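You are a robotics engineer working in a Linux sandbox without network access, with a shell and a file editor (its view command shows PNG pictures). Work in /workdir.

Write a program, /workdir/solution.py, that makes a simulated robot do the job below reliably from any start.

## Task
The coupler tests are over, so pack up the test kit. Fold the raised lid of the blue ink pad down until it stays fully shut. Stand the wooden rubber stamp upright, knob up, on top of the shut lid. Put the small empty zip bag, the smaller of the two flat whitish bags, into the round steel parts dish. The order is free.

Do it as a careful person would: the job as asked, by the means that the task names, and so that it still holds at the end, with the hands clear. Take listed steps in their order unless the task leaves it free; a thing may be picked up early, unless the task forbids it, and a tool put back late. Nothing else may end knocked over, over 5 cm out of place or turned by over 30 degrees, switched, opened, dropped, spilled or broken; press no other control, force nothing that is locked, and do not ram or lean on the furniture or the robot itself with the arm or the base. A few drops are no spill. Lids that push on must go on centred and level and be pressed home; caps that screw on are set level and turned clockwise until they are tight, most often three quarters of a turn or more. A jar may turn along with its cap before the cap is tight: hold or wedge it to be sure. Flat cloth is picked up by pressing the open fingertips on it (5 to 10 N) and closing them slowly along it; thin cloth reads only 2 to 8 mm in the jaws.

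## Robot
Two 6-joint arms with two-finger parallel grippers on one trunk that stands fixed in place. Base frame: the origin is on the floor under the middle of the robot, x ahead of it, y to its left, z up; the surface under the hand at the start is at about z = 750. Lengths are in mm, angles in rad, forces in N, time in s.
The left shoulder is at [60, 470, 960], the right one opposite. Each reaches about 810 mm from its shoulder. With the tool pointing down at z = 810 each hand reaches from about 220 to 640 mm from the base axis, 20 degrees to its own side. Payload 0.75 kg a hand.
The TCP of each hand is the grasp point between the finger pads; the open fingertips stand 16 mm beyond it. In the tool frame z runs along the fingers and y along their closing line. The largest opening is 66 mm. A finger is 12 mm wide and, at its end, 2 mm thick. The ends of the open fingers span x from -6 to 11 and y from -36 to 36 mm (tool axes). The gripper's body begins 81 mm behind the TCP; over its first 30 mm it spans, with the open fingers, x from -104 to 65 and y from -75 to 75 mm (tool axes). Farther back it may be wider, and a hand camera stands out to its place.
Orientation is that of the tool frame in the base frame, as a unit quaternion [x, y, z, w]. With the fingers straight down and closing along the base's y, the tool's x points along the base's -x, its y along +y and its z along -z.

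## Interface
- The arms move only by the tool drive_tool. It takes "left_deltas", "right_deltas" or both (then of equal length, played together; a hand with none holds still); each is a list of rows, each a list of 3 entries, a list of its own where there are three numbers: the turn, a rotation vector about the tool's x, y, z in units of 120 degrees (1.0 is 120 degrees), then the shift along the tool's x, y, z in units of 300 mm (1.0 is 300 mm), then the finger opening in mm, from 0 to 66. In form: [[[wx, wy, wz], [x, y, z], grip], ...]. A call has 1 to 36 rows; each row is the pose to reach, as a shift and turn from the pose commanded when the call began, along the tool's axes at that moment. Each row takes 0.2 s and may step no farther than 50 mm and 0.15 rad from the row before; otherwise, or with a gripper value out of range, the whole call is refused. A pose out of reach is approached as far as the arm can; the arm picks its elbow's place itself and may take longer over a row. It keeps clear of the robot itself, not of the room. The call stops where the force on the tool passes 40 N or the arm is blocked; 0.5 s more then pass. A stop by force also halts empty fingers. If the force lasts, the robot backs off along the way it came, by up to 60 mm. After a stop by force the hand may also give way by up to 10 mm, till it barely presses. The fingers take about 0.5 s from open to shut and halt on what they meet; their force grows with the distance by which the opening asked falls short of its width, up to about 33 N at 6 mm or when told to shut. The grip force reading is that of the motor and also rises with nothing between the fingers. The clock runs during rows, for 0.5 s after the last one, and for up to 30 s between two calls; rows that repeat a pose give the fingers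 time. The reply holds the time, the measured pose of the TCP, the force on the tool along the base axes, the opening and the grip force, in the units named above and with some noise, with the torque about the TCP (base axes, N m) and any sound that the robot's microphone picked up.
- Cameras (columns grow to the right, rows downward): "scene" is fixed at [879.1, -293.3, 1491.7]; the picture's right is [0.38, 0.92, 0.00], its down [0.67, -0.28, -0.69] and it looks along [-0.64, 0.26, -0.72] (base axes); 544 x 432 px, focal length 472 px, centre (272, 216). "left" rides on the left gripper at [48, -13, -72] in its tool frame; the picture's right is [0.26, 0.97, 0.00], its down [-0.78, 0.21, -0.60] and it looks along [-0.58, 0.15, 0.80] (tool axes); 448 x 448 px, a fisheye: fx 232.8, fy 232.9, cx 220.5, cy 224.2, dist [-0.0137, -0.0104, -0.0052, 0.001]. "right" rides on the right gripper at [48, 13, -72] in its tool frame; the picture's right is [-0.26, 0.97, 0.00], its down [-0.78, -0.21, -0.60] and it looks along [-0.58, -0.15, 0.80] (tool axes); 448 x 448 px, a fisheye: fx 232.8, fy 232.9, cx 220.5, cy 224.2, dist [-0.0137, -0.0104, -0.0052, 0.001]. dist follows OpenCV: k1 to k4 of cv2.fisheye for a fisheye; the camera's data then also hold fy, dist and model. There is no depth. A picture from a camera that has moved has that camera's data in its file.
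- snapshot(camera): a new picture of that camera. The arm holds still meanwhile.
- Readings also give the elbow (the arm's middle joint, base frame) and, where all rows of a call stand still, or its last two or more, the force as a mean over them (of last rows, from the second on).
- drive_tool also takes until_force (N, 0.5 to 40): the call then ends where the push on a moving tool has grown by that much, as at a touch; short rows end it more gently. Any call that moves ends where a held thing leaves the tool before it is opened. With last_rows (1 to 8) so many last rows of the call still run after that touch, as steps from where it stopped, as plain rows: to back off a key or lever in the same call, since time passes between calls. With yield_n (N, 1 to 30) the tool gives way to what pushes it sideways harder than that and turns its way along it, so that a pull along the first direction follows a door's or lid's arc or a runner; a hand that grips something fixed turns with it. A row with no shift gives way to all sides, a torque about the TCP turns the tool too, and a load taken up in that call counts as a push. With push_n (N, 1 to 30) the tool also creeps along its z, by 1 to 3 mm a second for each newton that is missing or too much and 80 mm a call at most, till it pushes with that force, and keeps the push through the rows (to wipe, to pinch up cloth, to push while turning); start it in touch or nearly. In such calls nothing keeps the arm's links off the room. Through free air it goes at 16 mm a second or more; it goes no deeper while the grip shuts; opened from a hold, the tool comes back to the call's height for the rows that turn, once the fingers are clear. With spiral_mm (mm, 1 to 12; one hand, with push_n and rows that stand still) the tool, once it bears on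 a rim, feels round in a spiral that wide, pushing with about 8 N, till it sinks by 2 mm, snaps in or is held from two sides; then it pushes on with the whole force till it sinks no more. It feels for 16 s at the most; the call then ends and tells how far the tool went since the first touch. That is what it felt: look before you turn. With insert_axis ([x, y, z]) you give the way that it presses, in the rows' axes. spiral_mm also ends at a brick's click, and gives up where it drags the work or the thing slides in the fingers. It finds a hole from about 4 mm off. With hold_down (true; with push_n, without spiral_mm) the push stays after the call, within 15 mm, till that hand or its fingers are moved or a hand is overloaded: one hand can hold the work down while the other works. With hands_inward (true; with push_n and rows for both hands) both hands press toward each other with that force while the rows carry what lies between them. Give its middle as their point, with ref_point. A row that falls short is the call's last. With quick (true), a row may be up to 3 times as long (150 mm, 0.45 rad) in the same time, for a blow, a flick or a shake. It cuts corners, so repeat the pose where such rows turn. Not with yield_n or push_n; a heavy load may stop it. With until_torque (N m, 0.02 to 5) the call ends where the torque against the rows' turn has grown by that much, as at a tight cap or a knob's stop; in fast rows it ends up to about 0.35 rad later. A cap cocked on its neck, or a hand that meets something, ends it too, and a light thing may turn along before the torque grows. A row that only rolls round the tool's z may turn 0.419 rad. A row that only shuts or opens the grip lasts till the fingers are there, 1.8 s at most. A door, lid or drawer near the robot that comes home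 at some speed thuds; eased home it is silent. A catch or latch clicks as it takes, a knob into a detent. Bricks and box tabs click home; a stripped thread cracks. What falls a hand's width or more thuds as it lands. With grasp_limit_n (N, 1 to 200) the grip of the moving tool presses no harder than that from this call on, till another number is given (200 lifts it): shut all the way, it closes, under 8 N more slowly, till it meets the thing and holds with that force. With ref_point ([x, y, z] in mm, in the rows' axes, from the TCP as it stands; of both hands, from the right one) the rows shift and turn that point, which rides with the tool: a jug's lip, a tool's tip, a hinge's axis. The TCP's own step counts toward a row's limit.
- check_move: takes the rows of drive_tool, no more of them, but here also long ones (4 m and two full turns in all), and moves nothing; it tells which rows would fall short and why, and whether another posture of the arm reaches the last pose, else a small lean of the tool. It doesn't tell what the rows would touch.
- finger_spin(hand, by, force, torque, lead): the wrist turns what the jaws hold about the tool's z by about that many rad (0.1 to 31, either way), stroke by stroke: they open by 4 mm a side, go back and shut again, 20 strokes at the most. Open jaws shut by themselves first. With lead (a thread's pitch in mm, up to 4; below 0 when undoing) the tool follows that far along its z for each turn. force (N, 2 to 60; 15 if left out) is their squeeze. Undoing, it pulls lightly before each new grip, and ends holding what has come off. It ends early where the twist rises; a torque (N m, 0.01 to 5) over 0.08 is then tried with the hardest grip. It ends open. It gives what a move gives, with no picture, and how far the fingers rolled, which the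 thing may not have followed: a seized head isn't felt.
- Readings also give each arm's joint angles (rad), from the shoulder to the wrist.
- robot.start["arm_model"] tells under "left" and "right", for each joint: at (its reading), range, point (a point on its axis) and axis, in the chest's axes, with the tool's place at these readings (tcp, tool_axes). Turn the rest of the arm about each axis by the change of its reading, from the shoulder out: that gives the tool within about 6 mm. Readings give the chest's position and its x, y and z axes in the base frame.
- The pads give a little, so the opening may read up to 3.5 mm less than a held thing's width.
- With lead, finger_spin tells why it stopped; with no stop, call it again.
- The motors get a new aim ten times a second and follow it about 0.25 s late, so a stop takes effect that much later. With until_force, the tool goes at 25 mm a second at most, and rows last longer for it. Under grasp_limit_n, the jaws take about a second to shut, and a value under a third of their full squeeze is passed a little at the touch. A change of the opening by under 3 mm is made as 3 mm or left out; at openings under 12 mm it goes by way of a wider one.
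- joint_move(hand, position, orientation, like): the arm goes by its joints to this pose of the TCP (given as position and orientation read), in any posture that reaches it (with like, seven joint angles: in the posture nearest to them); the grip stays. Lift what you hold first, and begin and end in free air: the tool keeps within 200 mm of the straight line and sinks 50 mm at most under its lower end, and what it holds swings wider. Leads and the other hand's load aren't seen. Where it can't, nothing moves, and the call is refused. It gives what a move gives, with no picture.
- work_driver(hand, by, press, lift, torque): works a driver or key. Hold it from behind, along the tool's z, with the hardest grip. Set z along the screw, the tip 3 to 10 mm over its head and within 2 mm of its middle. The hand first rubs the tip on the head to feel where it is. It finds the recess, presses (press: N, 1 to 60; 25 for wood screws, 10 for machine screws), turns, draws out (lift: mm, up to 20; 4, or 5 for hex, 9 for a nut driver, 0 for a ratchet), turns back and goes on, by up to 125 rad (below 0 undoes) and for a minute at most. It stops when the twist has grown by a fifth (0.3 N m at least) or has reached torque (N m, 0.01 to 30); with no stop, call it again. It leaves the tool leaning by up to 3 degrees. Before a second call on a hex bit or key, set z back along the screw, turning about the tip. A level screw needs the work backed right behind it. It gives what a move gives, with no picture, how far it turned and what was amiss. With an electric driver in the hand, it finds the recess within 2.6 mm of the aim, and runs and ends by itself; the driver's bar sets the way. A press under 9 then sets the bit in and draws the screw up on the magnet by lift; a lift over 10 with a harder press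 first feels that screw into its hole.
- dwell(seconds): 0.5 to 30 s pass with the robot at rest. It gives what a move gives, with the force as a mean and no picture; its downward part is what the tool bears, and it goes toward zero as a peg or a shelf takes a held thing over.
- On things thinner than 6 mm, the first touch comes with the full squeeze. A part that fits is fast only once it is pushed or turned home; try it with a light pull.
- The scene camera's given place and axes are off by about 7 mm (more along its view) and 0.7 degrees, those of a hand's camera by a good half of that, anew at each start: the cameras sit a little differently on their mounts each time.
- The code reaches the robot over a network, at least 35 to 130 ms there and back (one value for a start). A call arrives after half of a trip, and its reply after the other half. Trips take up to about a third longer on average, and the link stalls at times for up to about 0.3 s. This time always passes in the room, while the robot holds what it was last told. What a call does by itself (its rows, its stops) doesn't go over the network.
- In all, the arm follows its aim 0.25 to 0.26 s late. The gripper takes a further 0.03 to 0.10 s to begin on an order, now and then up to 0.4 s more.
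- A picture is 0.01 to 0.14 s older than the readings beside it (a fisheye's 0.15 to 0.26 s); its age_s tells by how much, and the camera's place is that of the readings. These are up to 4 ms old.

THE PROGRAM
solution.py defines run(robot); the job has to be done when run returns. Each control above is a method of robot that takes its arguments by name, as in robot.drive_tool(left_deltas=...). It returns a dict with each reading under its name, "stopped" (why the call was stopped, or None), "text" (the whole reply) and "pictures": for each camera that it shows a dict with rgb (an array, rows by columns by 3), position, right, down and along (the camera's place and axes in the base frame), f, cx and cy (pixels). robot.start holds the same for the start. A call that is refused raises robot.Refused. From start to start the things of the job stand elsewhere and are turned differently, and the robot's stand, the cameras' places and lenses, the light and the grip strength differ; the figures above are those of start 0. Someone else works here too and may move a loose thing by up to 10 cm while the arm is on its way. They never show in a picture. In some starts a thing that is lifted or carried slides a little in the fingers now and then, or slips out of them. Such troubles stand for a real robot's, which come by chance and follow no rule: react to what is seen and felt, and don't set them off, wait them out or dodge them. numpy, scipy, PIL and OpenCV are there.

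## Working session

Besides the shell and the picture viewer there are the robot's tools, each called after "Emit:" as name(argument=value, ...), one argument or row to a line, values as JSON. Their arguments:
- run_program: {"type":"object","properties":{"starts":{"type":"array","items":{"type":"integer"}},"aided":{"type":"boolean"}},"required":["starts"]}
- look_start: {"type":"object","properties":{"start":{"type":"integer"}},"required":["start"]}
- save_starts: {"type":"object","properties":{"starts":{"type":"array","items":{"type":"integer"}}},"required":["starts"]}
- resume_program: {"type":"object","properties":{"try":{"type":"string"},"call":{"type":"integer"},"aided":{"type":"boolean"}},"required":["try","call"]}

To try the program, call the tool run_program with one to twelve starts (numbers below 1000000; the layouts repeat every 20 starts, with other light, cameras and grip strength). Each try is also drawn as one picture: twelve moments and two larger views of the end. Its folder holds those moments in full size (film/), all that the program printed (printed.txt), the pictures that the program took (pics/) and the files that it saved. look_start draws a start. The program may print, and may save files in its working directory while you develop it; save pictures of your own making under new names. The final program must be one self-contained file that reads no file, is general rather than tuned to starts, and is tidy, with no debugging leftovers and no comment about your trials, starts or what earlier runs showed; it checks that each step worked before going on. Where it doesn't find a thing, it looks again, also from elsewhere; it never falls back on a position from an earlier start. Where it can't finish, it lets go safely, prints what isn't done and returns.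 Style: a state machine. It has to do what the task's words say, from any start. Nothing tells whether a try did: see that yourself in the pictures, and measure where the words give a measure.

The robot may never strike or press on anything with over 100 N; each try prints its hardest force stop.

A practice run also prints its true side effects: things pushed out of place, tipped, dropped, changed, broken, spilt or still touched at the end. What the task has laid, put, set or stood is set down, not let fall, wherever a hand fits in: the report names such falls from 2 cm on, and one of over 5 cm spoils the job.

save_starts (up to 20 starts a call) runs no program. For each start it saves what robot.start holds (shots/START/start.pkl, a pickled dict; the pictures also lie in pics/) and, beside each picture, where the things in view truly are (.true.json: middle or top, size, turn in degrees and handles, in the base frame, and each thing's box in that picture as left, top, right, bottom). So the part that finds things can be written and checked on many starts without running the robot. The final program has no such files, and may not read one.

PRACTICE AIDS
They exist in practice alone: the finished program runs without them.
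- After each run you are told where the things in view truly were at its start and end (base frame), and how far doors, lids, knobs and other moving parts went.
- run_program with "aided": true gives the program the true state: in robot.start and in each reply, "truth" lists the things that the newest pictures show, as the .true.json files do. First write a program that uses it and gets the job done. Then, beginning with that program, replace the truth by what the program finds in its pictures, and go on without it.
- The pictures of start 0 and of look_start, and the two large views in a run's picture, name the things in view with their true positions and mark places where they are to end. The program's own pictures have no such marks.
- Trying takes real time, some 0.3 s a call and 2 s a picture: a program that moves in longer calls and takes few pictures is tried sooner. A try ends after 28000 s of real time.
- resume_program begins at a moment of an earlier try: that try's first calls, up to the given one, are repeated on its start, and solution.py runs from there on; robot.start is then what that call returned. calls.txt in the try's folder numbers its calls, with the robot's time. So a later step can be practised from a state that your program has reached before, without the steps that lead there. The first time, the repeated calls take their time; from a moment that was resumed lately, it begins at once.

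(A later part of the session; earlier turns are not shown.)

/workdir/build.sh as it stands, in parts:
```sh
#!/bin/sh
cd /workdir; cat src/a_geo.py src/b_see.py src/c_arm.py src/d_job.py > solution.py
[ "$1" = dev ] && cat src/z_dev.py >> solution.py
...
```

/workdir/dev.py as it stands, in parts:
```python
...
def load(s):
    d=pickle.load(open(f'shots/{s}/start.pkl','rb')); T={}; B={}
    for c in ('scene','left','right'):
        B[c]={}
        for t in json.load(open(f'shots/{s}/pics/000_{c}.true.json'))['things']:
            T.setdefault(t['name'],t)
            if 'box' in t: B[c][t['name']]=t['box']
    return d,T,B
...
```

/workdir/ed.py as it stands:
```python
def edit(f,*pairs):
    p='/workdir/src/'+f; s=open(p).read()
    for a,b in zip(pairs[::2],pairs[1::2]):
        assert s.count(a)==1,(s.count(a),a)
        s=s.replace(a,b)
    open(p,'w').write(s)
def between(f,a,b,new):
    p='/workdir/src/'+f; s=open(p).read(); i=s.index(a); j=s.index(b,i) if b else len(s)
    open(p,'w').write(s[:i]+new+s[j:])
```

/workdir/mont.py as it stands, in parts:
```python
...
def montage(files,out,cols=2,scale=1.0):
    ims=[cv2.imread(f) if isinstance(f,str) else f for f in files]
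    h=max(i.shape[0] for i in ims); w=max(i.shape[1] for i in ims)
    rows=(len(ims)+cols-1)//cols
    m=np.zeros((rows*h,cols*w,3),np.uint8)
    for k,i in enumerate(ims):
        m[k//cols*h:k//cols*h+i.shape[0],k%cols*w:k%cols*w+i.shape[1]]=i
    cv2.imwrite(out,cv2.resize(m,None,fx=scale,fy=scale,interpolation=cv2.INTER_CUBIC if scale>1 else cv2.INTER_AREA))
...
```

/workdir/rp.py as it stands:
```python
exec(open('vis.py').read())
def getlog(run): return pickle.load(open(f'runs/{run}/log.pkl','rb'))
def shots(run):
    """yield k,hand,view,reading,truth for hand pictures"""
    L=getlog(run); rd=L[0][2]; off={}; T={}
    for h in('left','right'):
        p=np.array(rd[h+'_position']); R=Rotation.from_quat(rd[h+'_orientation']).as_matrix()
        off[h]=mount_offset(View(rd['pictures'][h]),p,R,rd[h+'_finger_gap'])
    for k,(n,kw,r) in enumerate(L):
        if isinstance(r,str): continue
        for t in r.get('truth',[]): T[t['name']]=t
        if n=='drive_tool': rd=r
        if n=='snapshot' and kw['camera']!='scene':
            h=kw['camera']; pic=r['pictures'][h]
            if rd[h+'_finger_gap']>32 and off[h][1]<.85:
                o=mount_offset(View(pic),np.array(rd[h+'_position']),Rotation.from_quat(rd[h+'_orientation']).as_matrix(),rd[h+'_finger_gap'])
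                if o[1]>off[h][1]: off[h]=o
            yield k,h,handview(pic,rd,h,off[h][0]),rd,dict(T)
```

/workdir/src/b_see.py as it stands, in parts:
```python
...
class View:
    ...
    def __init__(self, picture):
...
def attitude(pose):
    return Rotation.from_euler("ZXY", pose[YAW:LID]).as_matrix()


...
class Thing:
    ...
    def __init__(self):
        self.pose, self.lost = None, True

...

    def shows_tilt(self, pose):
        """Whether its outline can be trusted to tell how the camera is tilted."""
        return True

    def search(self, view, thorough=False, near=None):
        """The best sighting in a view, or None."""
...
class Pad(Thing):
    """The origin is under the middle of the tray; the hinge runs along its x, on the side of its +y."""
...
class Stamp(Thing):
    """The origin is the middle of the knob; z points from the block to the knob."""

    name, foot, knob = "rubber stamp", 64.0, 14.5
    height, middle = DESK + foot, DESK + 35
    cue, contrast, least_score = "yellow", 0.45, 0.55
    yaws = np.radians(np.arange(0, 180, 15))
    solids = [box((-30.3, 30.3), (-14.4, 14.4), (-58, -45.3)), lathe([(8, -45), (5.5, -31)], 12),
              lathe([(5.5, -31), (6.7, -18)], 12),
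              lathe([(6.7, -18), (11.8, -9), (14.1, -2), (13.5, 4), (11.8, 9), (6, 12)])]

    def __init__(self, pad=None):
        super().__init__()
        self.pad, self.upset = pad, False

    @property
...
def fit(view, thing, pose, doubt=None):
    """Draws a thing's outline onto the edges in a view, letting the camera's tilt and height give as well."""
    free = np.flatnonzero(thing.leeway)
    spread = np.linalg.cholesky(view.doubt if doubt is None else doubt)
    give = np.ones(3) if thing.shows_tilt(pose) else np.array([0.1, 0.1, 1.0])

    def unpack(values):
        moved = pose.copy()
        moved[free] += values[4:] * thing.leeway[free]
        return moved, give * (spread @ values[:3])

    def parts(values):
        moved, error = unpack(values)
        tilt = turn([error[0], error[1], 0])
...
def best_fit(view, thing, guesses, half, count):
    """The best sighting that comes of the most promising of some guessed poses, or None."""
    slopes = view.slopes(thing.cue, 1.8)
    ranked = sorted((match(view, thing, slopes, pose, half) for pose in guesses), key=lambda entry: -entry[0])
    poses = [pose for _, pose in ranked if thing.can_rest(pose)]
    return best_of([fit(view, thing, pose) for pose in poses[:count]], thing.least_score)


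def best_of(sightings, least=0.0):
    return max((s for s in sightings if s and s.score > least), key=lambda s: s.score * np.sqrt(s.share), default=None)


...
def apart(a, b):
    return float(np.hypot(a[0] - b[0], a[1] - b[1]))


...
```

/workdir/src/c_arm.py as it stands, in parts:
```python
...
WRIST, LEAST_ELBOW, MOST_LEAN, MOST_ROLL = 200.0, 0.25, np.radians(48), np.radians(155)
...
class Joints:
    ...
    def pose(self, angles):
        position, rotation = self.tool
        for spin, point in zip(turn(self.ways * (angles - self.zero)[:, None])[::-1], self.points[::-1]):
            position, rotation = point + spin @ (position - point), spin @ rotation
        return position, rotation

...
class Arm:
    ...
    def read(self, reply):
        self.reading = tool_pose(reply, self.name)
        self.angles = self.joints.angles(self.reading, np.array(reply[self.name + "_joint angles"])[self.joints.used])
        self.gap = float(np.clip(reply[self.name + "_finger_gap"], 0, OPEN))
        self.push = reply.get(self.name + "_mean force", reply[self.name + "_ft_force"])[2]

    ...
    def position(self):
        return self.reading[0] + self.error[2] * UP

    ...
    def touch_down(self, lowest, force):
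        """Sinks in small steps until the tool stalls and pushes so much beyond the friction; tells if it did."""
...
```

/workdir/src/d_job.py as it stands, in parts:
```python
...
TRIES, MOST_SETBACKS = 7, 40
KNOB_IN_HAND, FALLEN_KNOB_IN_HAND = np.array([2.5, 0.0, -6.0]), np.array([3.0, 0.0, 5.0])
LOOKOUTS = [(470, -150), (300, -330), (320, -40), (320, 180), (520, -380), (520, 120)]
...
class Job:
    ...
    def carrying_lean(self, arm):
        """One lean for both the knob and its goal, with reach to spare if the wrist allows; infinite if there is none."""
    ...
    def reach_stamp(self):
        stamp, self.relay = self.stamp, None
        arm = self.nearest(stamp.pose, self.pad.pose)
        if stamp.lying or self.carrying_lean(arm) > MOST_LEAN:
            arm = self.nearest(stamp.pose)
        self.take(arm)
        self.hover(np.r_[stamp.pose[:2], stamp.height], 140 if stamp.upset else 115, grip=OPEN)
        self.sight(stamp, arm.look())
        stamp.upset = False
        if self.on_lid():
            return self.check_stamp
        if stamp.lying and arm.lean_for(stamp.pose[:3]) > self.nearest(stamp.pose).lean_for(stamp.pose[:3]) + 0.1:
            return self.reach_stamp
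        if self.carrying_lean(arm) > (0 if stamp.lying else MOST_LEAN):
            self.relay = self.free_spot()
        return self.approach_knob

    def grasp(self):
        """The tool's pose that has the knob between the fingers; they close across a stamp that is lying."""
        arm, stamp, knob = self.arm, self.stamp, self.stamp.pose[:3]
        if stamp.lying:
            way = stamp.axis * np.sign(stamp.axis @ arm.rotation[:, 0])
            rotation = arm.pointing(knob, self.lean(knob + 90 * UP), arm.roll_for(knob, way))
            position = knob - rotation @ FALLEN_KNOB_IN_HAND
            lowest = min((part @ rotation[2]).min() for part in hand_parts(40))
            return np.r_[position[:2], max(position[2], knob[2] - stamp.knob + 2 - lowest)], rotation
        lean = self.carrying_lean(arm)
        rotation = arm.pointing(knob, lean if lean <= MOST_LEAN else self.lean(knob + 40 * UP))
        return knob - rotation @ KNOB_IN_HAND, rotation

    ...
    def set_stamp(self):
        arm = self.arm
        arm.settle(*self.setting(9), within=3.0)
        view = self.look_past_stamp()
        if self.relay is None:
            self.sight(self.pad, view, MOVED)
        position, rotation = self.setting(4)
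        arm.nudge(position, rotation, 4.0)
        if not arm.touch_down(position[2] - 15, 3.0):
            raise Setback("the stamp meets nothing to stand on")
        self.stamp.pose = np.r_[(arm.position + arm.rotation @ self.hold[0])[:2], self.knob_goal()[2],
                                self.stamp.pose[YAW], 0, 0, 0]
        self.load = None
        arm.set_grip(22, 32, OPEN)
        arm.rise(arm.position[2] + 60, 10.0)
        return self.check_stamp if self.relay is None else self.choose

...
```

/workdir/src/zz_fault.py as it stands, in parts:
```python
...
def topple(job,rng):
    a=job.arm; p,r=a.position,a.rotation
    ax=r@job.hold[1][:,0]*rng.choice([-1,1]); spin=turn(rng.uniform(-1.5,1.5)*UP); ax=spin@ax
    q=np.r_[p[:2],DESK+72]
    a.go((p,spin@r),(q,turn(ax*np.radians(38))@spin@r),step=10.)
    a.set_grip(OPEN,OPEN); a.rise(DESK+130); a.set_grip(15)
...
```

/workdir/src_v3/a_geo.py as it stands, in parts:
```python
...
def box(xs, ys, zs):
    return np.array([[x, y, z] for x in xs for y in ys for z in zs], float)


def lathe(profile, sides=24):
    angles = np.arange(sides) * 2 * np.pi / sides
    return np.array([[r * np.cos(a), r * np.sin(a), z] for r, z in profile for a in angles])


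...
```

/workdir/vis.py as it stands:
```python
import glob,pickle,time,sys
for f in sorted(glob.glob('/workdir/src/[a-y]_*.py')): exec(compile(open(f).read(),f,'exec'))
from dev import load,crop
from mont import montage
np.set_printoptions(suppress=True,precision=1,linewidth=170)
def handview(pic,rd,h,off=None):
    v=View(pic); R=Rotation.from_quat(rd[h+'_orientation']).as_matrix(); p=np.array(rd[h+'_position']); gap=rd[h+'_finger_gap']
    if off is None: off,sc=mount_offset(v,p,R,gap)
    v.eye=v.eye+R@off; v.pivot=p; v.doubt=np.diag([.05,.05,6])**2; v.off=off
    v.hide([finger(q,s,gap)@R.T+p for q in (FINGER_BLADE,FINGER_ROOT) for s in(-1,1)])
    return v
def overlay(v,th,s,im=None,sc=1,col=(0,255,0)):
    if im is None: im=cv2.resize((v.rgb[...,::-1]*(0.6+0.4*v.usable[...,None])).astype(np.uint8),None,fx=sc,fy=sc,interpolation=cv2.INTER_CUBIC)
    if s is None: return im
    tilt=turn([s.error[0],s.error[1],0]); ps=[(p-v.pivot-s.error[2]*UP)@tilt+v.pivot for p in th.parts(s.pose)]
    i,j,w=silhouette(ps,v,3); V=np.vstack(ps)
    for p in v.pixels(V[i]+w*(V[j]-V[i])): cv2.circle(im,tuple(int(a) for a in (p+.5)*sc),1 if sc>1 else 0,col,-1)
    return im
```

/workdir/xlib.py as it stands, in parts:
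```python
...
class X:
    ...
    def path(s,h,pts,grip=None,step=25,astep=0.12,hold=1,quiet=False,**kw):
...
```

```bash
cd /workdir && cat > t41.py <<'E'
exec(open('rp.py').read())
ims=[]
for run in sys.argv[1:]:
  for k,h,v,rd,T in shots(run):
    t=T.get('rubber stamp')
    if not t or abs(t['tilt']-90)>2: continue
    tcp=np.array(rd[h+'_position'])
    if apart(tcp,t['centre'])>70: continue
    st=Stamp(Pad()); out=[]
    for give in(0,1):
        Stamp.shows_tilt=lambda s,p:give
        best=None
        for yaw in(t['yaw'],t['yaw']+180):
          for roll in(90,-90):
            p=np.array([0,0,764.5,np.radians(yaw),np.radians(roll),0,0]); p[:2]=np.array(t['centre'][:2])+26*attitude(p)[:2,2]
            s=best_fit(v,st,[p],14.,1) or fit(v,st,p)
            if best is None or s.score>best.score: best=s; tp=p
        out.append(f"{best.score:.2f} d{best.pose[:2]-tp[:2]} yaw {np.degrees(best.pose[3]-tp[3]):.0f} err {np.r_[np.degrees(best.error[:2]),best.error[2]]}")
    print(run[4:],k,h[0],int(tcp[2]),*out,sep=' | ')
    if tcp[2]<830: ims.append(overlay(v,st,best))
montage(ims[:9],'/tmp/m.png',3,1)
E
python3 t41.py 024_start35 024_start36 024_start37 023_start33 2>&1 | tail -30
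```

```text
start35 | 59 | l | 954 | 0.60 d[-4.8 -6.6] yaw -4 err [-0.1 -0.   6.2] | 0.65 d[-1.5 -8.9] yaw -4 err [-0.7 -1.   5.7]
start35 | 61 | l | 820 | 0.52 d[-1.4  1.8] yaw -4 err [ 0.2  0.  -4.7] | 0.63 d[-5.6  8.8] yaw -5 err [ 9.   5.  -6.8]
start35 | 63 | l | 770 | 0.35 d[ 1.2 -1.6] yaw 3 err [0.  0.  0.1] | 0.57 d[-1.7  1.6] yaw -4 err [-9.  -6.4 -3.8]
start35 | 67 | r | 953 | 0.77 d[-3.6 -0.8] yaw -4 err [ 0.   0.  -2.3] | 0.77 d[-3.6  1.1] yaw -4 err [ 0.6  0.  -2.9]
start35 | 69 | r | 823 | 0.83 d[-1.7 -1.7] yaw -5 err [-0.   0.1 -1.1] | 0.81 d[-2. -2.] yaw -5 err [-0.5  0.3 -0.7]
start35 | 71 | r | 772 | 0.78 d[-0.8 -2.3] yaw -5 err [-0.1 -0.2 -0.8] | 0.76 d[-0.7 -1.8] yaw -5 err [-0.8 -1.   0.3]
start36 | 62 | l | 949 | 0.65 d[-4.  -7.2] yaw 3 err [ 0.1 -0.3  7.2] | 0.78 d[10.4 -5.9] yaw 2 err [ 0.4 -4.8  1.8]
start36 | 65 | r | 929 | 0.59 d[-7.8 -5.8] yaw 0 err [-0.   0.3 -2. ] | 0.82 d[-26.2  -8.7] yaw 1 err [-1.1  7.  -9.2]
start36 | 67 | r | 821 | 0.53 d[-3.9 -5.7] yaw 0 err [-0.1  0.2 -3.1] | 0.63 d[ -4.4 -11.9] yaw -1 err [-6.9  1.1 -4.9]
start36 | 70 | r | 955 | 0.60 d[-9.  -5.9] yaw 1 err [-0.   0.2 -5.8] | 0.77 d[-37.2 -10.7] yaw 0 err [-1.7  9.1 -7.1]
start36 | 72 | r | 821 | 0.59 d[-3.8 -5.3] yaw 0 err [-0.1  0.2 -3.7] | 0.57 d[ -4.  -10.8] yaw -0 err [-5.8  0.7 -4.2]
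start36 | 75 | r | 767 | 0.60 d[-1.4 -5.4] yaw -0 err [-0.3  0.6 -1.7] | 0.63 d[-1.8 -5.7] yaw -3 err [-16.   -6.9  -2.7]
start37 | 66 | r | 951 | 0.82 d[-0.6  3.8] yaw -1 err [-0.  -0.   3.6] | 0.82 d[2.6 2.3] yaw -1 err [-0.5 -1.   3.3]
start37 | 68 | r | 821 | 0.46 d[0.4 1. ] yaw -2 err [-0.   0.   4.4] | 0.78 d[3.8 2.7] yaw -1 err [ 3.8 -6.8 -2.2]
start37 | 73 | r | 771 | 0.50 d[-2.1 -2. ] yaw -1 err [-0.1  0.1 -1.9] | 0.62 d[-2.3 -2.3] yaw -2 err [-4.3  2.4 -2.9]
Traceback (most recent call last):
  File "/workdir/t41.py", line 4, in <module>
    for k,h,v,rd,T in shots(run):
                      ~~~~~^^^^^
  File "<string>", line 5, in shots
  File "<string>", line 2, in getlog
FileNotFoundError: [Errno 2] No such file or directory: 'runs/023_start33/log.pkl'
```

View /tmp/m.png

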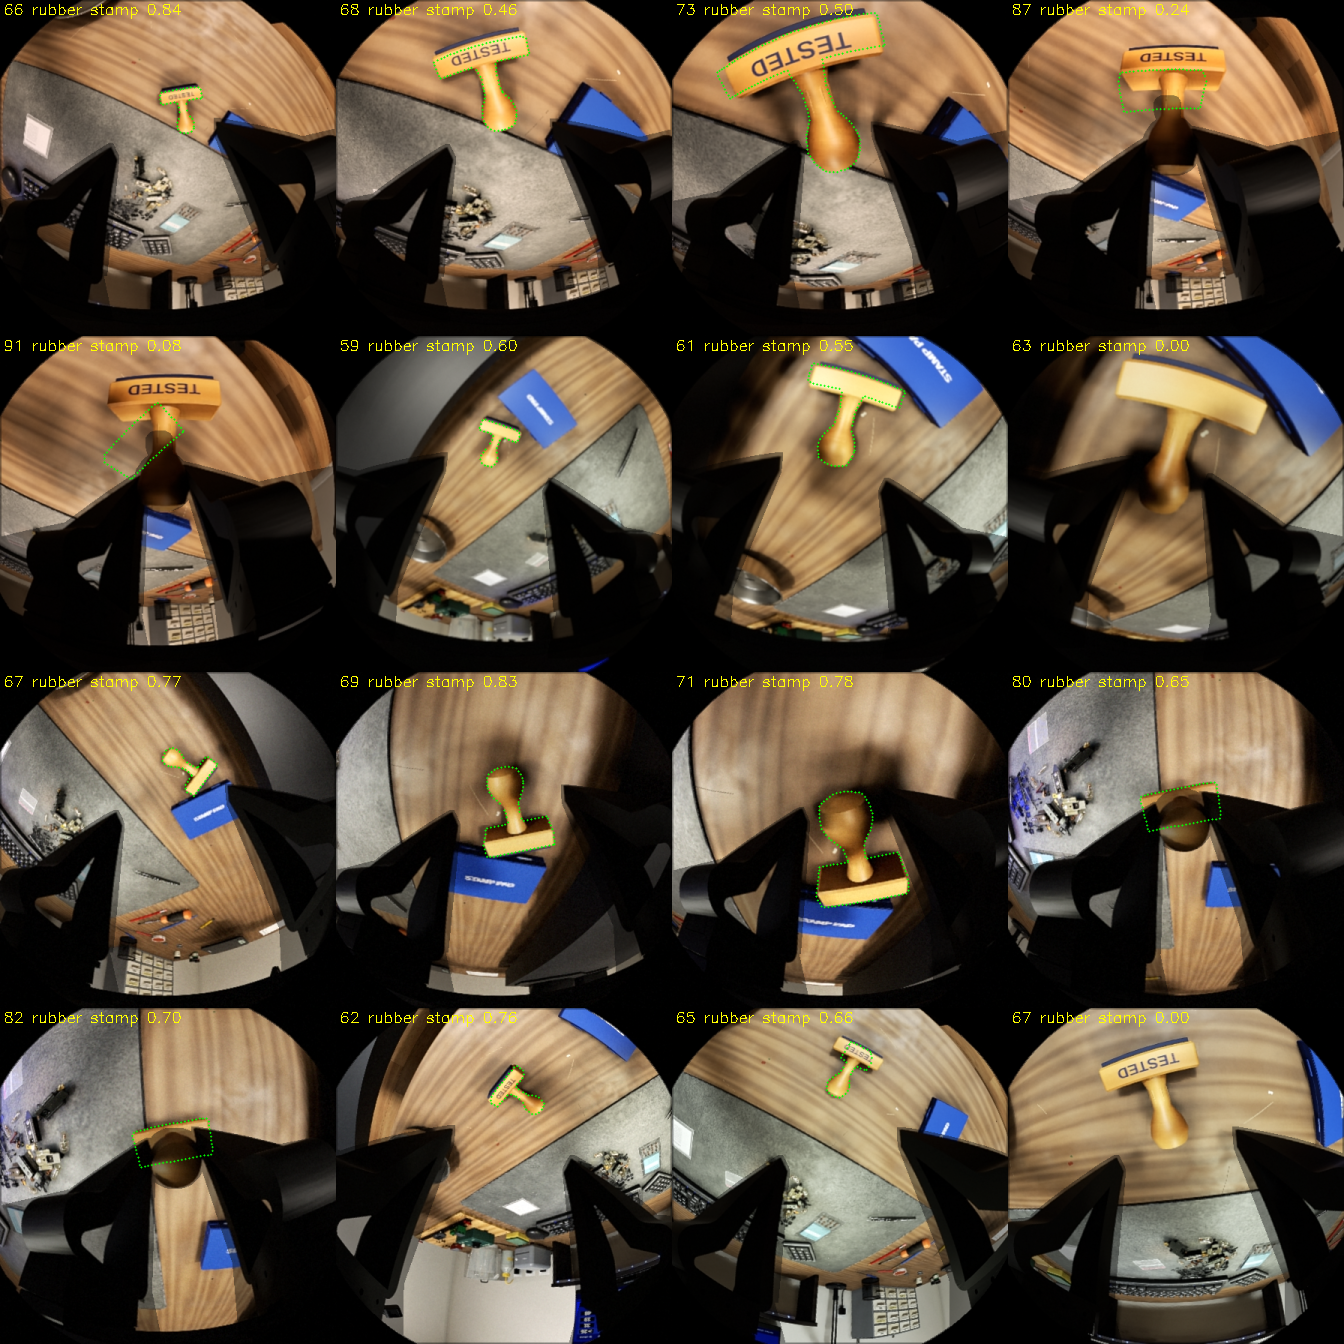

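```bash
cd /workdir && sed -i 's/if tcp\[2\]<830: ims.append(overlay(v,st,best))/if tcp[2]<830 and k not in(61,72,69): ims.append(cv2.resize(overlay(v,st,b0,sc=3)[0:800,250:1050],(500,500),interpolation=cv2.INTER_AREA))/; s/        out.append(f"{best/        if give==0: b0=best\n        out.append(f"{best/' t41.py && python3 t41.py 024_start35 024_start36 024_start37 >/dev/null; python3 - <<'E'
import json
for t in json.load(open('/workdir/shots/0/pics/000_scene.true.json'))['things']:
    if 'stamp' in t['name']: print(t)
E
```

```text
{'name': 'rubber stamp', 'centre': [278.0, -85.0, 788.0], 'size': [60.0, 28.0, 76.0], 'yaw': -59.0, 'tilt': 0, 'foot_top_z': [750.0, 826.0], 'box': [240, 217, 268, 256]}
```

View /tmp/m.png

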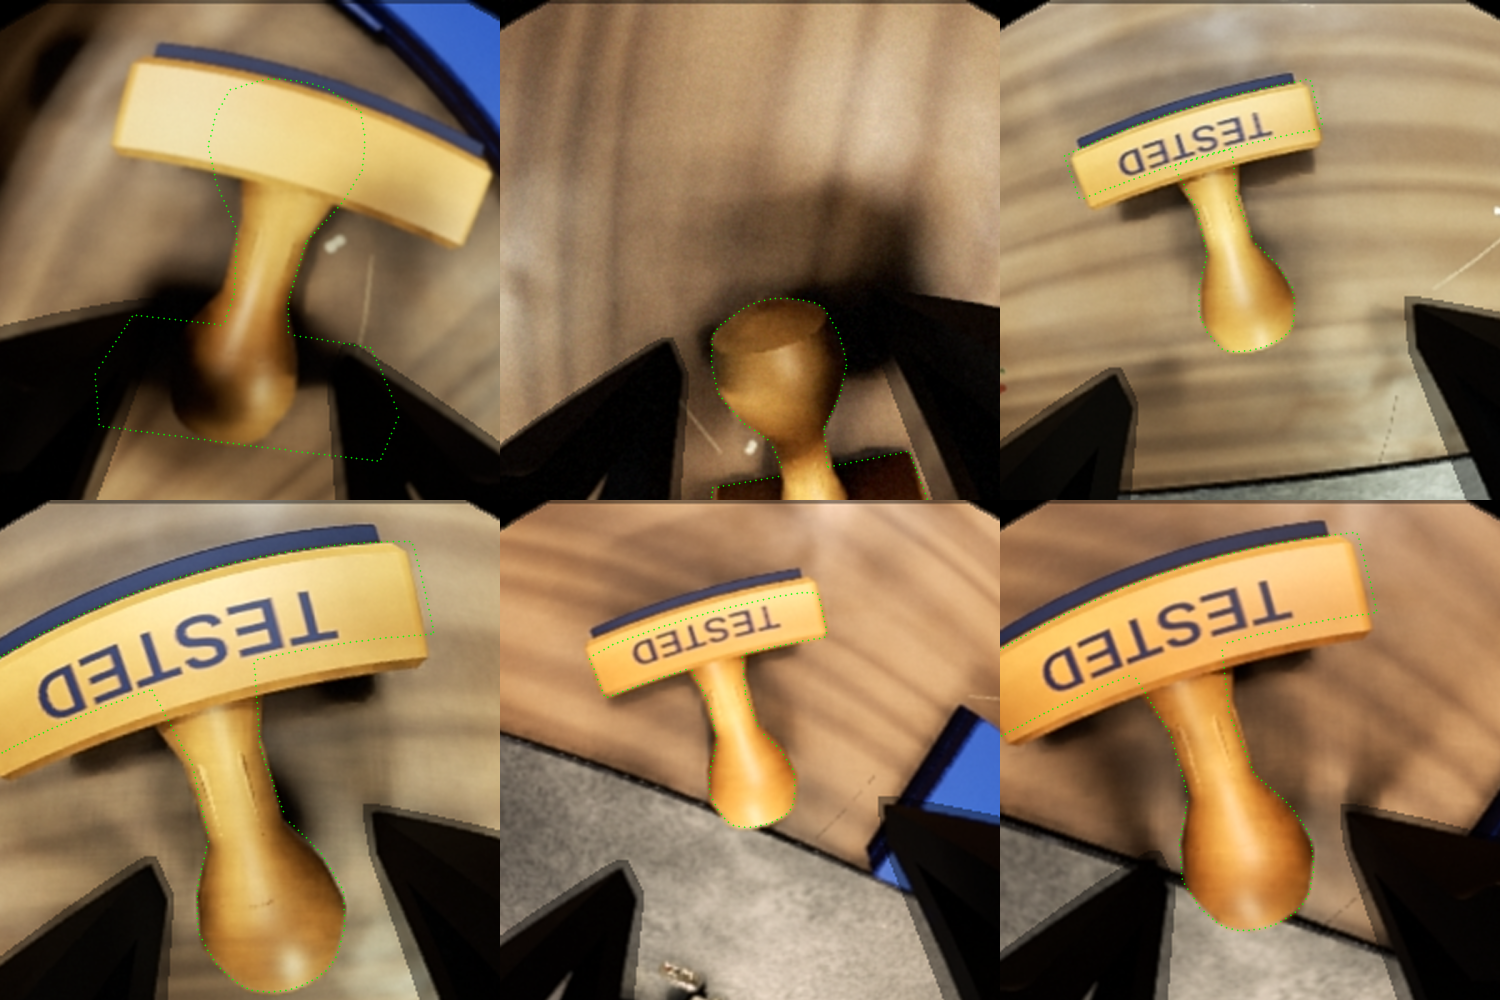

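```bash
cd /workdir && cat > t42.py <<'E'
exec(open('rp.py').read())
from multiprocessing import Pool
cv2.setNumThreads(1)
Stamp.shows_tilt=lambda s,p:True
def solids(q):
    hx,hy,z0,z1,c,r0,r1,r2,za,ra,zb,rb,zc,rc,zt,rt=q
    block=np.vstack([box((-hx,hx),(-hy+c,hy-c),(z0+c,z1-c)),box((-hx+c,hx-c),(-hy,hy),(z0+c,z1-c)),box((-hx+c,hx-c),(-hy+c,hy-c),(z0,z1))])
    return [block,lathe([(r0,z1),(r1,-31)],12),lathe([(r1,-31),(r2,-18)],12),lathe([(r2,-18),(ra,za),(rb,zb),(rc,zc),(rt,zt),(6,12)])]
Q=np.array([30,14,-60,-44,1,8,5.5,6.7,-9,11.8,-2,14.1,4,13.5,9,11.8])
old=Stamp.solids
D=[]
for run in ['024_start35','024_start36','024_start37','022_start32','022_start33','016_start30','016_start31','016_start28','014_start17','014_start21','014_start22']:
  n=0
  for k,h,v,rd,T in shots(run):
    t=T.get('rubber stamp'); tcp=np.array(rd[h+'_position'])
    if not t or apart(tcp,t['centre'])>70 or rd[h+'_finger_gap']<45: continue
    st=Stamp(Pad()); st.solids=solids(Q); st.can_rest=lambda p:True; st.least_score=0.3
    if abs(t['tilt']-90)<2:
        G=[np.array([0,0,764.3,np.radians(t['yaw']+y),np.radians(90),0,0]) for y in(0,180)]
        for p in G: p[:2]=np.array(t['centre'][:2])+26*attitude(p)[:2,2]
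    elif t['tilt']<2 and n<5: G=[np.r_[t['centre'][:2],t['centre'][2]+26,np.radians(t['yaw']),0,0,0]]; n+=1
    else: continue
    s=best_of([best_fit(v,st,[p],14.,1) for p in G])
    if s and s.score>.55: D.append((run[4:],k,int(tcp[2]),t['tilt']>45,v,s.pose))
print(len(D),sum(d[3] for d in D))
def ev(q):
    st=Stamp(Pad()); st.solids=old if q is None else solids(q); return [fit(d[4],st,d[5]) for d in D]
def sc(q): return np.mean([s.score for s in ev(q)])
if __name__=='__main__':
    P=Pool(2); q=Q.astype(float); b=sc(q); print('old',sc(None),'new',b)
    for step in(.6,.3):
        for i in range(len(q)):
            if i in(8,10,12): continue
            c=[q+s*step*np.eye(len(q))[i] for s in(-1,1)]; r=P.map(sc,c)
            if max(r)>b+.001: b=max(r); q=c[int(np.argmax(r))]
        print(b,q.round(1).tolist(),flush=True)
    for d,a,s in zip(D,ev(None),ev(q)): print(*d[:4],f'{a.score:.2f}',np.r_[np.degrees(a.error[:2]),a.error[2]],f'{s.score:.2f}',np.r_[np.degrees(s.error[:2]),s.error[2]],s.pose[:2]-a.pose[:2])
E
time python3 t42.py
```

```text
71 25
old 0.7494087721994218 new 0.7834984329782734
0.8310838111177881 [30.0, 14.0, -60.6, -43.4, 1.6, 8.6, 6.1, 7.3, -9.0, 12.4, -2.0, 14.1, 4.0, 13.5, 8.4, 11.8]
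0.8392537399425954 [30.0, 14.3, -60.6, -43.4, 1.6, 8.6, 6.4, 7.3, -9.0, 12.4, -2.0, 14.1, 4.0, 13.5, 8.4, 11.8]
start35 41 932 False 0.88 [ 1.6 -1.9 -1.2] 0.88 [ 1.7 -1.6 -2.7] [-0.8  0.5]
start35 43 860 False 0.94 [ 1.1 -1.3 -0.1] 0.96 [ 1.1 -1.2 -1.5] [-0.4  0.4]
start35 45 809 False 0.72 [ 0.6 -1.4  0.8] 0.73 [ 0.8 -1.  -0.7] [-0.7  0.8]
start35 59 954 True 0.63 [-0.  -3.8  4.9] 0.72 [ 6.2 -4.2 11.2] [ 2.2 20.2]
start35 61 820 True 0.63 [ 8.8  5.  -7. ] 0.91 [-0.9 -2.3 -0.9] [ 7.3 -9.6]
start35 67 953 True 0.31 [-4.4  1.7 14.9] 0.38 [23.5  9.9 16.3] [-32.2 120. ]
start35 69 823 True 0.81 [-0.5  0.4 -0.9] 0.84 [-2.6 -0.6  1.5] [ 1.3 -2. ]
start35 71 772 True 0.76 [-0.8 -1.1  0.1] 0.76 [-0.7 -0.8 -0.4] [ 0.  -0.8]
start35 120 869 False 0.68 [-2.1 -1.4 -1.5] 0.65 [-2.1 -1.5 -2.3] [ 0.  -0.2]
start36 44 928 False 0.92 [ 2.9 -1.5 -0.1] 0.92 [ 2.9 -1.5 -2.5] [-0.8  1. ]
start36 46 863 False 0.84 [ 2.1 -2.9 -0.1] 0.91 [ 2.1 -2.7 -1.5] [-0.7  0.5]
start36 49 809 False 0.76 [ 2.2 -2.9 -2.1] 0.81 [ 1.6 -3.1 -2.5] [ 0.1 -0.2]
start36 62 949 True 0.78 [ 0.2 -4.9  1.1] 0.87 [-1.1 -0.2  4.3] [-14.4  -4. ]
start36 65 929 True 0.81 [-1.2  7.  -9.4] 0.96 [-1.1  0.2 -3.4] [19.9  0.3]
start36 67 821 True 0.53 [-8.2 -0.3 -5.2] 0.92 [-2.1 -2.6 -1.5] [4.2 5.6]
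start36 70 955 True 0.79 [  1.1 -13.1  -5.8] 0.92 [-1.7  2.4 -1.7] [-49.1  -8.7]
start36 72 821 True 0.57 [-5.8  0.6 -4.4] 0.92 [-1.7 -2.4 -1.6] [4.8 3.8]
start36 75 767 True 0.63 [-16.2  -7.   -2.9] 0.93 [-0.5 -1.7 -1.1] [2.5 0.1]
start36 102 922 False 0.88 [ 2.6 -2.5  1. ] 0.90 [ 2.5 -2.4 -0.6] [-0.4  0.3]
start36 104 857 False 0.94 [ 2.3 -2.3 -0.5] 0.95 [ 2.4 -2.3 -2.1] [-0.5  0.4]
start37 47 926 False 0.92 [-1.8 -0.2 -3.6] 0.92 [-1.9  0.  -5.9] [-1.  -0.5]
start37 49 858 False 0.83 [-0.8 -1.9  0.9] 0.84 [-0.4 -1.8  0. ] [-0.2  0.2]
start37 52 810 False 0.80 [-0.9 -1.8  1. ] 0.84 [-0.4 -2.   0.7] [0.5 0.3]
start37 66 951 True 0.74 [-1.3  0.3  2.8] 0.86 [-3.   4.5  6.9] [-13.1  -4.7]
start37 68 821 True 0.78 [ 3.8 -6.8 -2.4] 0.92 [-1.3 -3.1 -1.2] [-2.4 -4.1]
start37 73 771 True 0.62 [-4.3  2.4 -3.1] 0.91 [-2.2 -1.4 -0.7] [1.9 1.1]
start32 43 931 False 0.89 [-0.1  5.1 -1.1] 0.91 [-0.1  4.9 -2.7] [ 0.3 -0.6]
start32 45 860 False 0.95 [0.3 3.9 0.2] 0.96 [ 0.5  3.8 -0.4] [0.2 0.3]
start32 48 807 False 0.94 [ 0.4  4.  -0.9] 0.96 [ 0.7  3.7 -1.1] [0.1 0.1]
start32 64 900 True 0.58 [-0.6 -0.1 -3.4] 0.87 [-1.   4.8 -1.5] [-11.7  -1.3]
start32 66 817 True 0.73 [-1.9 -3.1 -6.9] 0.93 [-1.9  2.  -3.6] [-6.6 -0.3]
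start32 79 929 True 0.81 [ 2.4  6.5 -3.6] 0.90 [0.7 0.2 3.8] [17.6 -6.1]
start32 81 896 True 0.81 [-1.5  4.6  1.2] 0.95 [-0.8 -0.9  2.1] [11.9  1.4]
start32 85 873 True 0.65 [-0.4 18.1  2.1] 0.48 [ -1.4   9.7 -15.8] [16.   4.4]
start33 43 929 False 0.85 [ 1.1 -1.4 -3.4] 0.86 [ 1.  -1.2 -5.8] [-0.9 -0.7]
start33 45 860 False 0.87 [ 1.7 -1.6  6.5] 0.83 [ 1.8 -2.1  5.4] [ 0.2 -0. ]
start33 47 805 False 0.82 [ 2.5 -1.8  6.3] 0.82 [ 2.3 -2.3  5.6] [-0.2 -0.2]
start33 62 923 True 0.62 [ 5.7 -2.   6.6] 0.68 [-0.2  0.  14.1] [ -4.8 -15.9]
start33 64 875 True 0.23 [-3.4  4.8 19.9] 0.52 [-5.7  6.5  8.6] [-5.2 -5.8]
start33 67 875 True 0.11 [-4.1 -4.9 26.6] 0.82 [3.7 1.2 5.4] [-18.2   7.6]
start33 70 877 True 0.12 [ 2.  -2.7 22. ] 0.81 [3.9 0.9 5.2] [-11.6  -4.5]
start33 73 874 True 0.06 [-1.9 -1.3 18.1] 0.78 [4.2 2.1 6. ] [-7.7  1.5]
start33 76 875 True 0.21 [-4.6  5.2 22.8] 0.84 [3.8 0.6 4.6] [ 6.2 15. ]
start30 44 928 False 0.86 [ 4.7  2.3 -1.3] 0.89 [ 4.3  2.5 -2.3] [-0.6 -1.1]
start30 46 854 False 0.86 [2.6 1.7 4.2] 0.86 [2.5 1.5 2.9] [-0.4 -0.5]
start30 48 849 False 0.83 [2.5 1.5 4.3] 0.86 [2.7 1.1 3.3] [0.2 0. ]
start30 50 805 False 0.82 [2.  1.2 3.4] 0.85 [2.3 0.8 2.9] [ 0.1 -0. ]
start30 74 868 False 0.90 [1.5 3.7 6.3] 0.84 [1.6 3.5 5.1] [-0.2 -0.4]
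start31 44 928 False 0.93 [-0.3 -1.5  0. ] 0.94 [-0.3 -1.2 -1. ] [-1.  -0.2]
start31 46 854 False 0.68 [-0.3 -1.9  4.8] 0.78 [ 0.1 -2.1  2.9] [-0.8 -0.3]
start31 48 805 False 0.75 [-0.4 -1.   1.8] 0.81 [-0.  -1.5  1.5] [0.2 0.1]
start31 70 883 False 0.91 [-1.2 -1.3  2.6] 0.91 [-0.7 -1.6  2.2] [0.5 0.6]
start31 114 920 False 0.94 [-0.3 -1.   1.6] 0.95 [-0.3 -0.7 -0.2] [-1.   0.4]
start28 55 927 False 0.89 [ 0.  -2.  -1.7] 0.91 [-0.2 -1.8 -3.9] [-0.8 -1. ]
start28 57 856 False 0.62 [-1.   1.9  7.9] 0.63 [-1.   1.2  6.5] [ 0.4 -0.3]
start28 59 804 False 0.83 [ 1.6 -2.2  5.2] 0.81 [ 1.8 -2.   4.5] [-0.3 -0.3]
start28 78 881 False 0.91 [ 1.  -2.1  6.7] 0.92 [ 1.  -2.   5.3] [-0.4 -0.6]
start28 119 920 False 0.96 [-0.8  1.6  2.5] 0.96 [-1.   1.9  1.5] [-0.8 -0.3]
start17 49 926 False 0.91 [-1.5 -1.  -3.1] 0.93 [-1.7 -0.6 -5.6] [-1.5 -0.7]
start17 51 857 False 0.81 [-0.9 -2.5  1. ] 0.84 [-0.5 -2.5  0.3] [0.3 0.4]
start17 53 810 False 0.81 [-1.  -2.1  1. ] 0.86 [-0.7 -2.3  0.5] [0.3 0.2]
start17 73 881 False 0.92 [-0.8 -2.3  0.7] 0.95 [-1.  -2.1 -1. ] [-0.9 -0.7]
start17 111 921 False 0.97 [-1.2 -0.   3.4] 0.98 [-1.3 -0.   2. ] [-0.4  0.1]
start21 45 927 False 0.93 [ 0.6  2.2 -2.4] 0.95 [ 0.4  2.2 -4.1] [-0.1 -1. ]
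start21 47 858 False 0.93 [-0.2  2.6 -0.2] 0.89 [-0.3  2.6 -1.7] [-0.4 -0.4]
start21 49 807 False 0.93 [-0.2  2.7  1.3] 0.91 [0.  2.4 0.5] [-0.  -0.1]
start21 68 877 False 0.80 [-1.1  2.7 -0.9] 0.77 [-1.1  2.6 -2.1] [-0.2 -0.3]
start21 115 917 False 0.87 [-2.5  0.7  2.9] 0.82 [-2.3  0.8  0.1] [-0.9  1. ]
start22 43 861 False 0.68 [-3.4 -2.1  0.1] 0.51 [-5.3 -2.8 -2.3] [ 1.2 -1.2]
start22 64 875 False 0.92 [-4.  -3.3  1.5] 0.88 [-3.9 -3.2 -0.5] [-0.7  0.5]
start22 82 948 False 0.29 [-6.8 -1.2 -6.6] 0.34 [-10.   -1.1  -2.2] [-0.9 -7.6]
real	1m37.727s
user	2m50.369s
sys	0m0.967s
```

```bash
cd /workdir && cat > /tmp/e3.py <<'E'
import sys; sys.path.insert(0,'/workdir')
from ed import *
edit('b_see.py','''
    def shows_tilt(self, pose):
        """Whether its outline can be trusted to tell how the camera is tilted."""
        return True
''','','''    def shows_tilt(self, pose):
        return attitude(pose)[2, 2] > 0.7

''','','''give * (spread @ values[:3])''','spread @ values[:3]','''    give = np.ones(3) if thing.shows_tilt(pose) else np.array([0.1, 0.1, 1.0])
''','')
between('b_see.py','    solids = [box((-30.3','    def __init__(self, pad=None)','''    solids = [np.vstack([box((-30, 30), (-12.9, 12.9), (-59, -45)), box((-28.7, 28.7), (-14.2, 14.2), (-59, -45)),
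                         box((-28.7, 28.7), (-12.9, 12.9), (-60.3, -43.7))]),
              lathe([(8.3, -43.7), (6, -31)], 12), lathe([(6, -31), (7.1, -18)], 12),
              lathe([(7.1, -18), (12.1, -9), (14.1, -2), (13.5, 4), (11.8, 8.7), (6, 12)])]

''')
edit('d_job.py','''if self.carrying_lean(arm) > (0 if stamp.lying else MOST_LEAN):''','''if stamp.lying or self.carrying_lean(arm) > MOST_LEAN:''',
'np.array([3.0, 0.0, 5.0])','np.array([3.0, 0.0, 6.0])','stamp.knob + 2 - lowest','stamp.knob + 3 - lowest',
'''arm.touch_down(position[2] - 15, 3.0):''','''arm.touch_down(position[2] - (15 if self.relay is None else 45), 3.0):''')
E
python3 /tmp/e3.py && sed -i 's/q=np.r_\[p\[:2\],DESK+72\]/q=np.r_[p[:2],DESK+76]/' src/zz_fault.py && ./build.sh dev topple;  python3 t21.py 0 60 | grep -c "BAD\|rub NONE\|rub [0-9 -]* lost"
```

```text
1518 solution.py
6
```

Emit:
run_program(
  starts=[37,38,39],
  aided=true,
)

```text
start 37: the program ran to its end; ended at 289 s after 160 calls; force stops 0; side effects: none; picture: runs/025_start37/film.png
truly, at the start (base frame, mm): ink pad lid middle [379.0, 48.0, 790.0], turned to 110.5 degrees (shut 0.0, open 178.0); rubber stamp middle [433.0, -118.0, 788.0], turned -68.0 degrees; ink pad middle [434.0, 52.0, 757.0], turned 94.0 degrees; zip bag middle [663.0, -152.0, 754.0], its own corners [[636.0, -129.0, 753.0], [644.0, -181.0, 754.0], [689.0, -174.0, 754.0], [682.0, -122.0, 753.0]], 100% lying open; dish top [311.0, -325.0, 764.0], turned -31.0 degrees; sprue offcut middle [309.0, -310.0, 765.0], turned -11.0 degrees; sprue offcut middle [312.0, -339.0, 765.0], turned 4.0 degrees; steel parts dish middle [311.0, -325.0, 771.0], turned -31.0 degrees; leaflet bag middle [630.0, -320.0, 753.0], its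 own corners [[591.0, -278.0, 753.0], [586.0, -356.0, 753.0], [669.0, -362.0, 753.0], [674.0, -284.0, 753.0]], 100% lying open; tweezers middle [553.0, 184.0, 757.0], turned -58.0 degrees; tweezers leg middle [555.0, 189.0, 757.0], turned to -0.0 degrees (shut 0.0, open 5.0); black height gauge middle [579.0, -88.0, 763.0], turned -154.0 degrees; model shunter middle [560.0, -585.0, 794.0], turned -90.0 degrees; scratched height gauge middle [595.0, -31.0, 759.0], turned 180.0 degrees; studded height gauge middle [616.0, -66.0, 759.0], turned -82.0 degrees; coupler box middle [633.0, 4.0, 754.0], turned -132.0 degrees
truly, at the end (base frame, mm): ink pad lid middle [438.0, 48.0, 766.0], turned to -0.0 degrees (shut 0.0, open 178.0); rubber stamp middle [437.0, 47.0, 806.0], turned -52.0 degrees; ink pad middle [438.0, 48.0, 757.0], turned 94.0 degrees; zip bag middle [300.0, -334.0, 771.0], its own corners [[281.0, -321.0, 765.0], [284.0, -357.0, 775.0], [316.0, -348.0, 766.0], [315.0, -309.0, 773.0]], 58% lying open; dish top [311.0, -325.0, 764.0], turned -31.0 degrees; steel parts dish middle [311.0, -325.0, 771.0], turned -31.0 degrees; sprue offcut middle [309.0, -310.0, 765.0], turned -11.0 degrees; model shunter middle [560.0, -585.0, 794.0], turned -90.0 degrees; tweezers middle [553.0, 184.0, 757.0], turned -58.0 degrees
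truly, parts that move: ink pad lid turns from 0 (shut) to 178 (open) degrees: 110.5 at the start, -0 to 110.5 on the way, -0 at the end; tweezers leg turns from 0 (shut) to 5 (open) degrees: -0 at the start, -0 to -0 on the way, -0 at the end; keyboard second alt key slides from 0 (shut) to 4 (open) mm: -0 at the start, -0 to -0 on the way, -0 at the end; keyboard fn key slides from 0 (shut) to 4 (open) mm: -0 at the start, -0 to -0 on the way, -0 at the end; model shunter axle turns from 0 (shut) to 360 (open) degrees: 0 at the start, 0 to 0 on the way, 0 at the end; model shunter axle turns from 0 (shut) to 360 (open) degrees: 0 at the start, 0 to 0 on the way, 0 at the end; model shunter axle turns from 0 (shut) to 360 (open) degrees: 0 at the start, 0 to 0 on the way, 0 at the end
carry_stamp: injected
Done.

start 38: the program ran to its end; ended at 218 s after 126 calls; force stops 0; side effects: none; picture: runs/025_start38/film.png
truly, at the start (base frame, mm): ink pad lid middle [302.0, 159.0, 790.0], turned to 110.5 degrees (shut 0.0, open 178.0); rubber stamp middle [289.0, -55.0, 788.0], turned -60.0 degrees; ink pad middle [274.0, 111.0, 757.0], turned -30.0 degrees; zip bag middle [613.0, -102.0, 754.0], its own corners [[586.0, -79.0, 753.0], [594.0, -131.0, 754.0], [639.0, -124.0, 754.0], [632.0, -73.0, 753.0]], 100% lying open; dish top [283.0, -328.0, 764.0], turned 16.0 degrees; sprue offcut middle [270.0, -319.0, 765.0], turned 36.0 degrees; steel parts dish middle [283.0, -328.0, 771.0], turned 16.0 degrees; sprue offcut middle [294.0, -337.0, 765.0], turned 51.0 degrees; black height gauge middle [529.0, -39.0, 763.0], turned -154.0 degrees; tweezers middle [503.0, 234.0, 757.0], turned -58.0 degrees; tweezers leg middle [505.0,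 239.0, 757.0], turned to -0.0 degrees (shut 0.0, open 5.0); studded height gauge middle [566.0, -16.0, 759.0], turned -82.0 degrees; scratched height gauge middle [545.0, 19.0, 759.0], turned 180.0 degrees; leaflet bag middle [580.0, -270.0, 753.0], its own corners [[541.0, -229.0, 753.0], [536.0, -306.0, 753.0], [619.0, -312.0, 753.0], [624.0, -234.0, 753.0]], 100% lying open; grey height gauge middle [586.0, 26.0, 760.0], turned -53.0 degrees; trip pin coupler middle [611.0, -19.0, 756.0], turned -153.0 degrees
truly, at the end (base frame, mm): ink pad lid middle [275.0, 108.0, 766.0], turned to -0.0 degrees (shut 0.0, open 178.0); rubber stamp middle [275.0, 110.0, 806.0], turned -64.0 degrees; ink pad middle [275.0, 108.0, 757.0], turned -30.0 degrees; zip bag middle [270.0, -333.0, 771.0], its own corners [[251.0, -318.0, 764.0], [257.0, -360.0, 775.0], [289.0, -342.0, 764.0], [286.0, -312.0, 776.0]], 54% lying open; dish top [283.0, -328.0, 764.0], turned 16.0 degrees; sprue offcut middle [294.0, -337.0, 765.0], turned 52.0 degrees; steel parts dish middle [283.0, -328.0, 771.0], turned 16.0 degrees; sprue offcut middle [269.0, -317.0, 765.0], turned 34.0 degrees; model shunter middle [510.0, -535.0, 794.0], turned -90.0 degrees; tweezers middle [503.0, 234.0, 757.0], turned -58.0 degrees; speed knob middle [621.0, -562.0, 818.0], turned to 0.0 degrees (shut 0.0, open 270.0); tweezers leg middle [505.0, 239.0, 757.0], turned to -0.0 degrees (shut 0.0, open 5.0); open wagon middle [510.0, -720.0, 785.0], turned -90.0 degrees; direction slider middle [601.0, -640.0, 815.0], slid to 18.0 (shut 0.0, open 18.0); cross screwdriver middle [620.0, 410.0, 765.0], turned -4.0 degrees; leaflet bag middle [580.0, -270.0, 753.0], its own corners [[541.0, -229.0, 753.0], [536.0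, -306.0, 753.0], [619.0, -312.0, 753.0], [624.0, -234.0, 753.0]], 100% lying open
truly, parts that move: ink pad lid turns from 0 (shut) to 178 (open) degrees: 110.5 at the start, -0 to 110.5 on the way, -0 at the end; tweezers leg turns from 0 (shut) to 5 (open) degrees: -0 at the start, -0 to -0 on the way, -0 at the end; speed knob turns from 0 (shut) to 270 (open) degrees: 0 at the start, 0 to 0 on the way, 0 at the end; keyboard second alt key slides from 0 (shut) to 4 (open) mm: -0 at the start, -0 to -0 on the way, -0 at the end; model shunter axle turns from 0 (shut) to 360 (open) degrees: 0 at the start, 0 to 0 on the way, 0 at the end; model shunter axle turns from 0 (shut) to 360 (open) degrees: 0 at the start, 0 to 0 on the way, 0 at the end; model shunter axle turns from 0 (shut) to 360 (open) degrees: 0 at the start, 0 to 0 on the way, 0 at the end; open wagon axle turns from 0 (shut) to 360 (open) degrees: -0 at the start, -0 to -0 on the way, -0 at the end
carry_stamp: injected
Done.

start 39: the program ran to its end; ended at 291 s after 167 calls; force stops 0; side effects: none; picture: runs/025_start39/film.png
truly, at the start (base frame, mm): ink pad lid middle [371.0, 14.0, 790.0], turned to 110.5 degrees (shut 0.0, open 178.0); rubber stamp middle [329.0, -206.0, 788.0], turned -61.0 degrees; ink pad middle [407.0, 56.0, 757.0], turned 139.0 degrees; zip bag middle [663.0, -252.0, 754.0], its own corners [[636.0, -229.0, 753.0], [644.0, -281.0, 754.0], [689.0, -274.0, 754.0], [682.0, -223.0, 753.0]], 100% lying open; dish top [295.0, -406.0, 764.0], turned 161.0 degrees; sprue offcut middle [291.0, -392.0, 765.0], turned -164.0 degrees; tweezers middle [553.0, 84.0, 757.0], turned -58.0 degrees; tweezers leg middle [555.0, 89.0, 757.0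], turned to -0.0 degrees (shut 0.0, open 5.0); steel parts dish middle [295.0, -406.0, 771.0], turned 161.0 degrees; sprue offcut middle [300.0, -421.0, 765.0], turned -179.0 degrees; black height gauge middle [579.0, -189.0, 763.0], turned -154.0 degrees; scratched height gauge middle [595.0, -131.0, 759.0], turned 180.0 degrees; studded height gauge middle [616.0, -166.0, 759.0], turned -82.0 degrees; grey height gauge middle [636.0, -124.0, 760.0], turned -53.0 degrees; blister pack middle [693.0, -31.0, 756.0], turned -96.0 degrees; brown height gauge middle [670.0, -121.0, 761.0], turned 0.0 degrees
truly, at the end (base frame, mm): ink pad lid middle [409.0, 53.0, 766.0], turned to -0.0 degrees (shut 0.0, open 178.0); rubber stamp middle [408.0, 53.0, 806.0], turned -34.0 degrees; ink pad middle [409.0, 53.0, 757.0], turned 138.0 degrees; zip bag middle [283.0, -410.0, 769.0], its own corners [[266.0, -391.0, 765.0], [266.0, -432.0, 767.0], [304.0, -420.0, 770.0], [301.0, -392.0, 765.0]], 55% lying open; dish top [295.0, -406.0, 764.0], turned 161.0 degrees; steel parts dish middle [295.0, -406.0, 771.0], turned 161.0 degrees; sprue offcut middle [291.0, -392.0, 765.0], turned -164.0 degrees; test card middle [350.0, 750.0, 750.0], turned -84.0 degrees; small screwdriver middle [590.0, 405.0, 754.0], turned 28.0 degrees; leaflet bag middle [630.0, -420.0, 753.0], its own corners [[590.0, -379.0, 753.0], [586.0, -456.0, 753.0], [669.0, -462.0, 753.0], [674.0, -384.0, 753.0]], 100% lying open
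truly, parts that move: ink pad lid turns from 0 (shut) to 178 (open) degrees: 110.5 at the start, -0 to 110.5 on the way, -0 at the end; tweezers leg turns from 0 (shut) to 5 (open) degrees: -0 at the start, -0 to -0 on the way, -0 at the end; keyboard second alt key slides from 0 (shut) to 4 (open) mm: -0 at the start, -0 to -0 on the way, -0 at the end; keyboard fn key slides from 0 (shut) to 4 (open) mm: -0 at the start, -0 to -0 on the way, -0 at the end; model shunter axle turns from 0 (shut) to 360 (open) degrees: 0 at the start, 0 to 0 on the way, 0 at the end
reach_lid: the ink pad has moved
carry_stamp: injected
Done.
```

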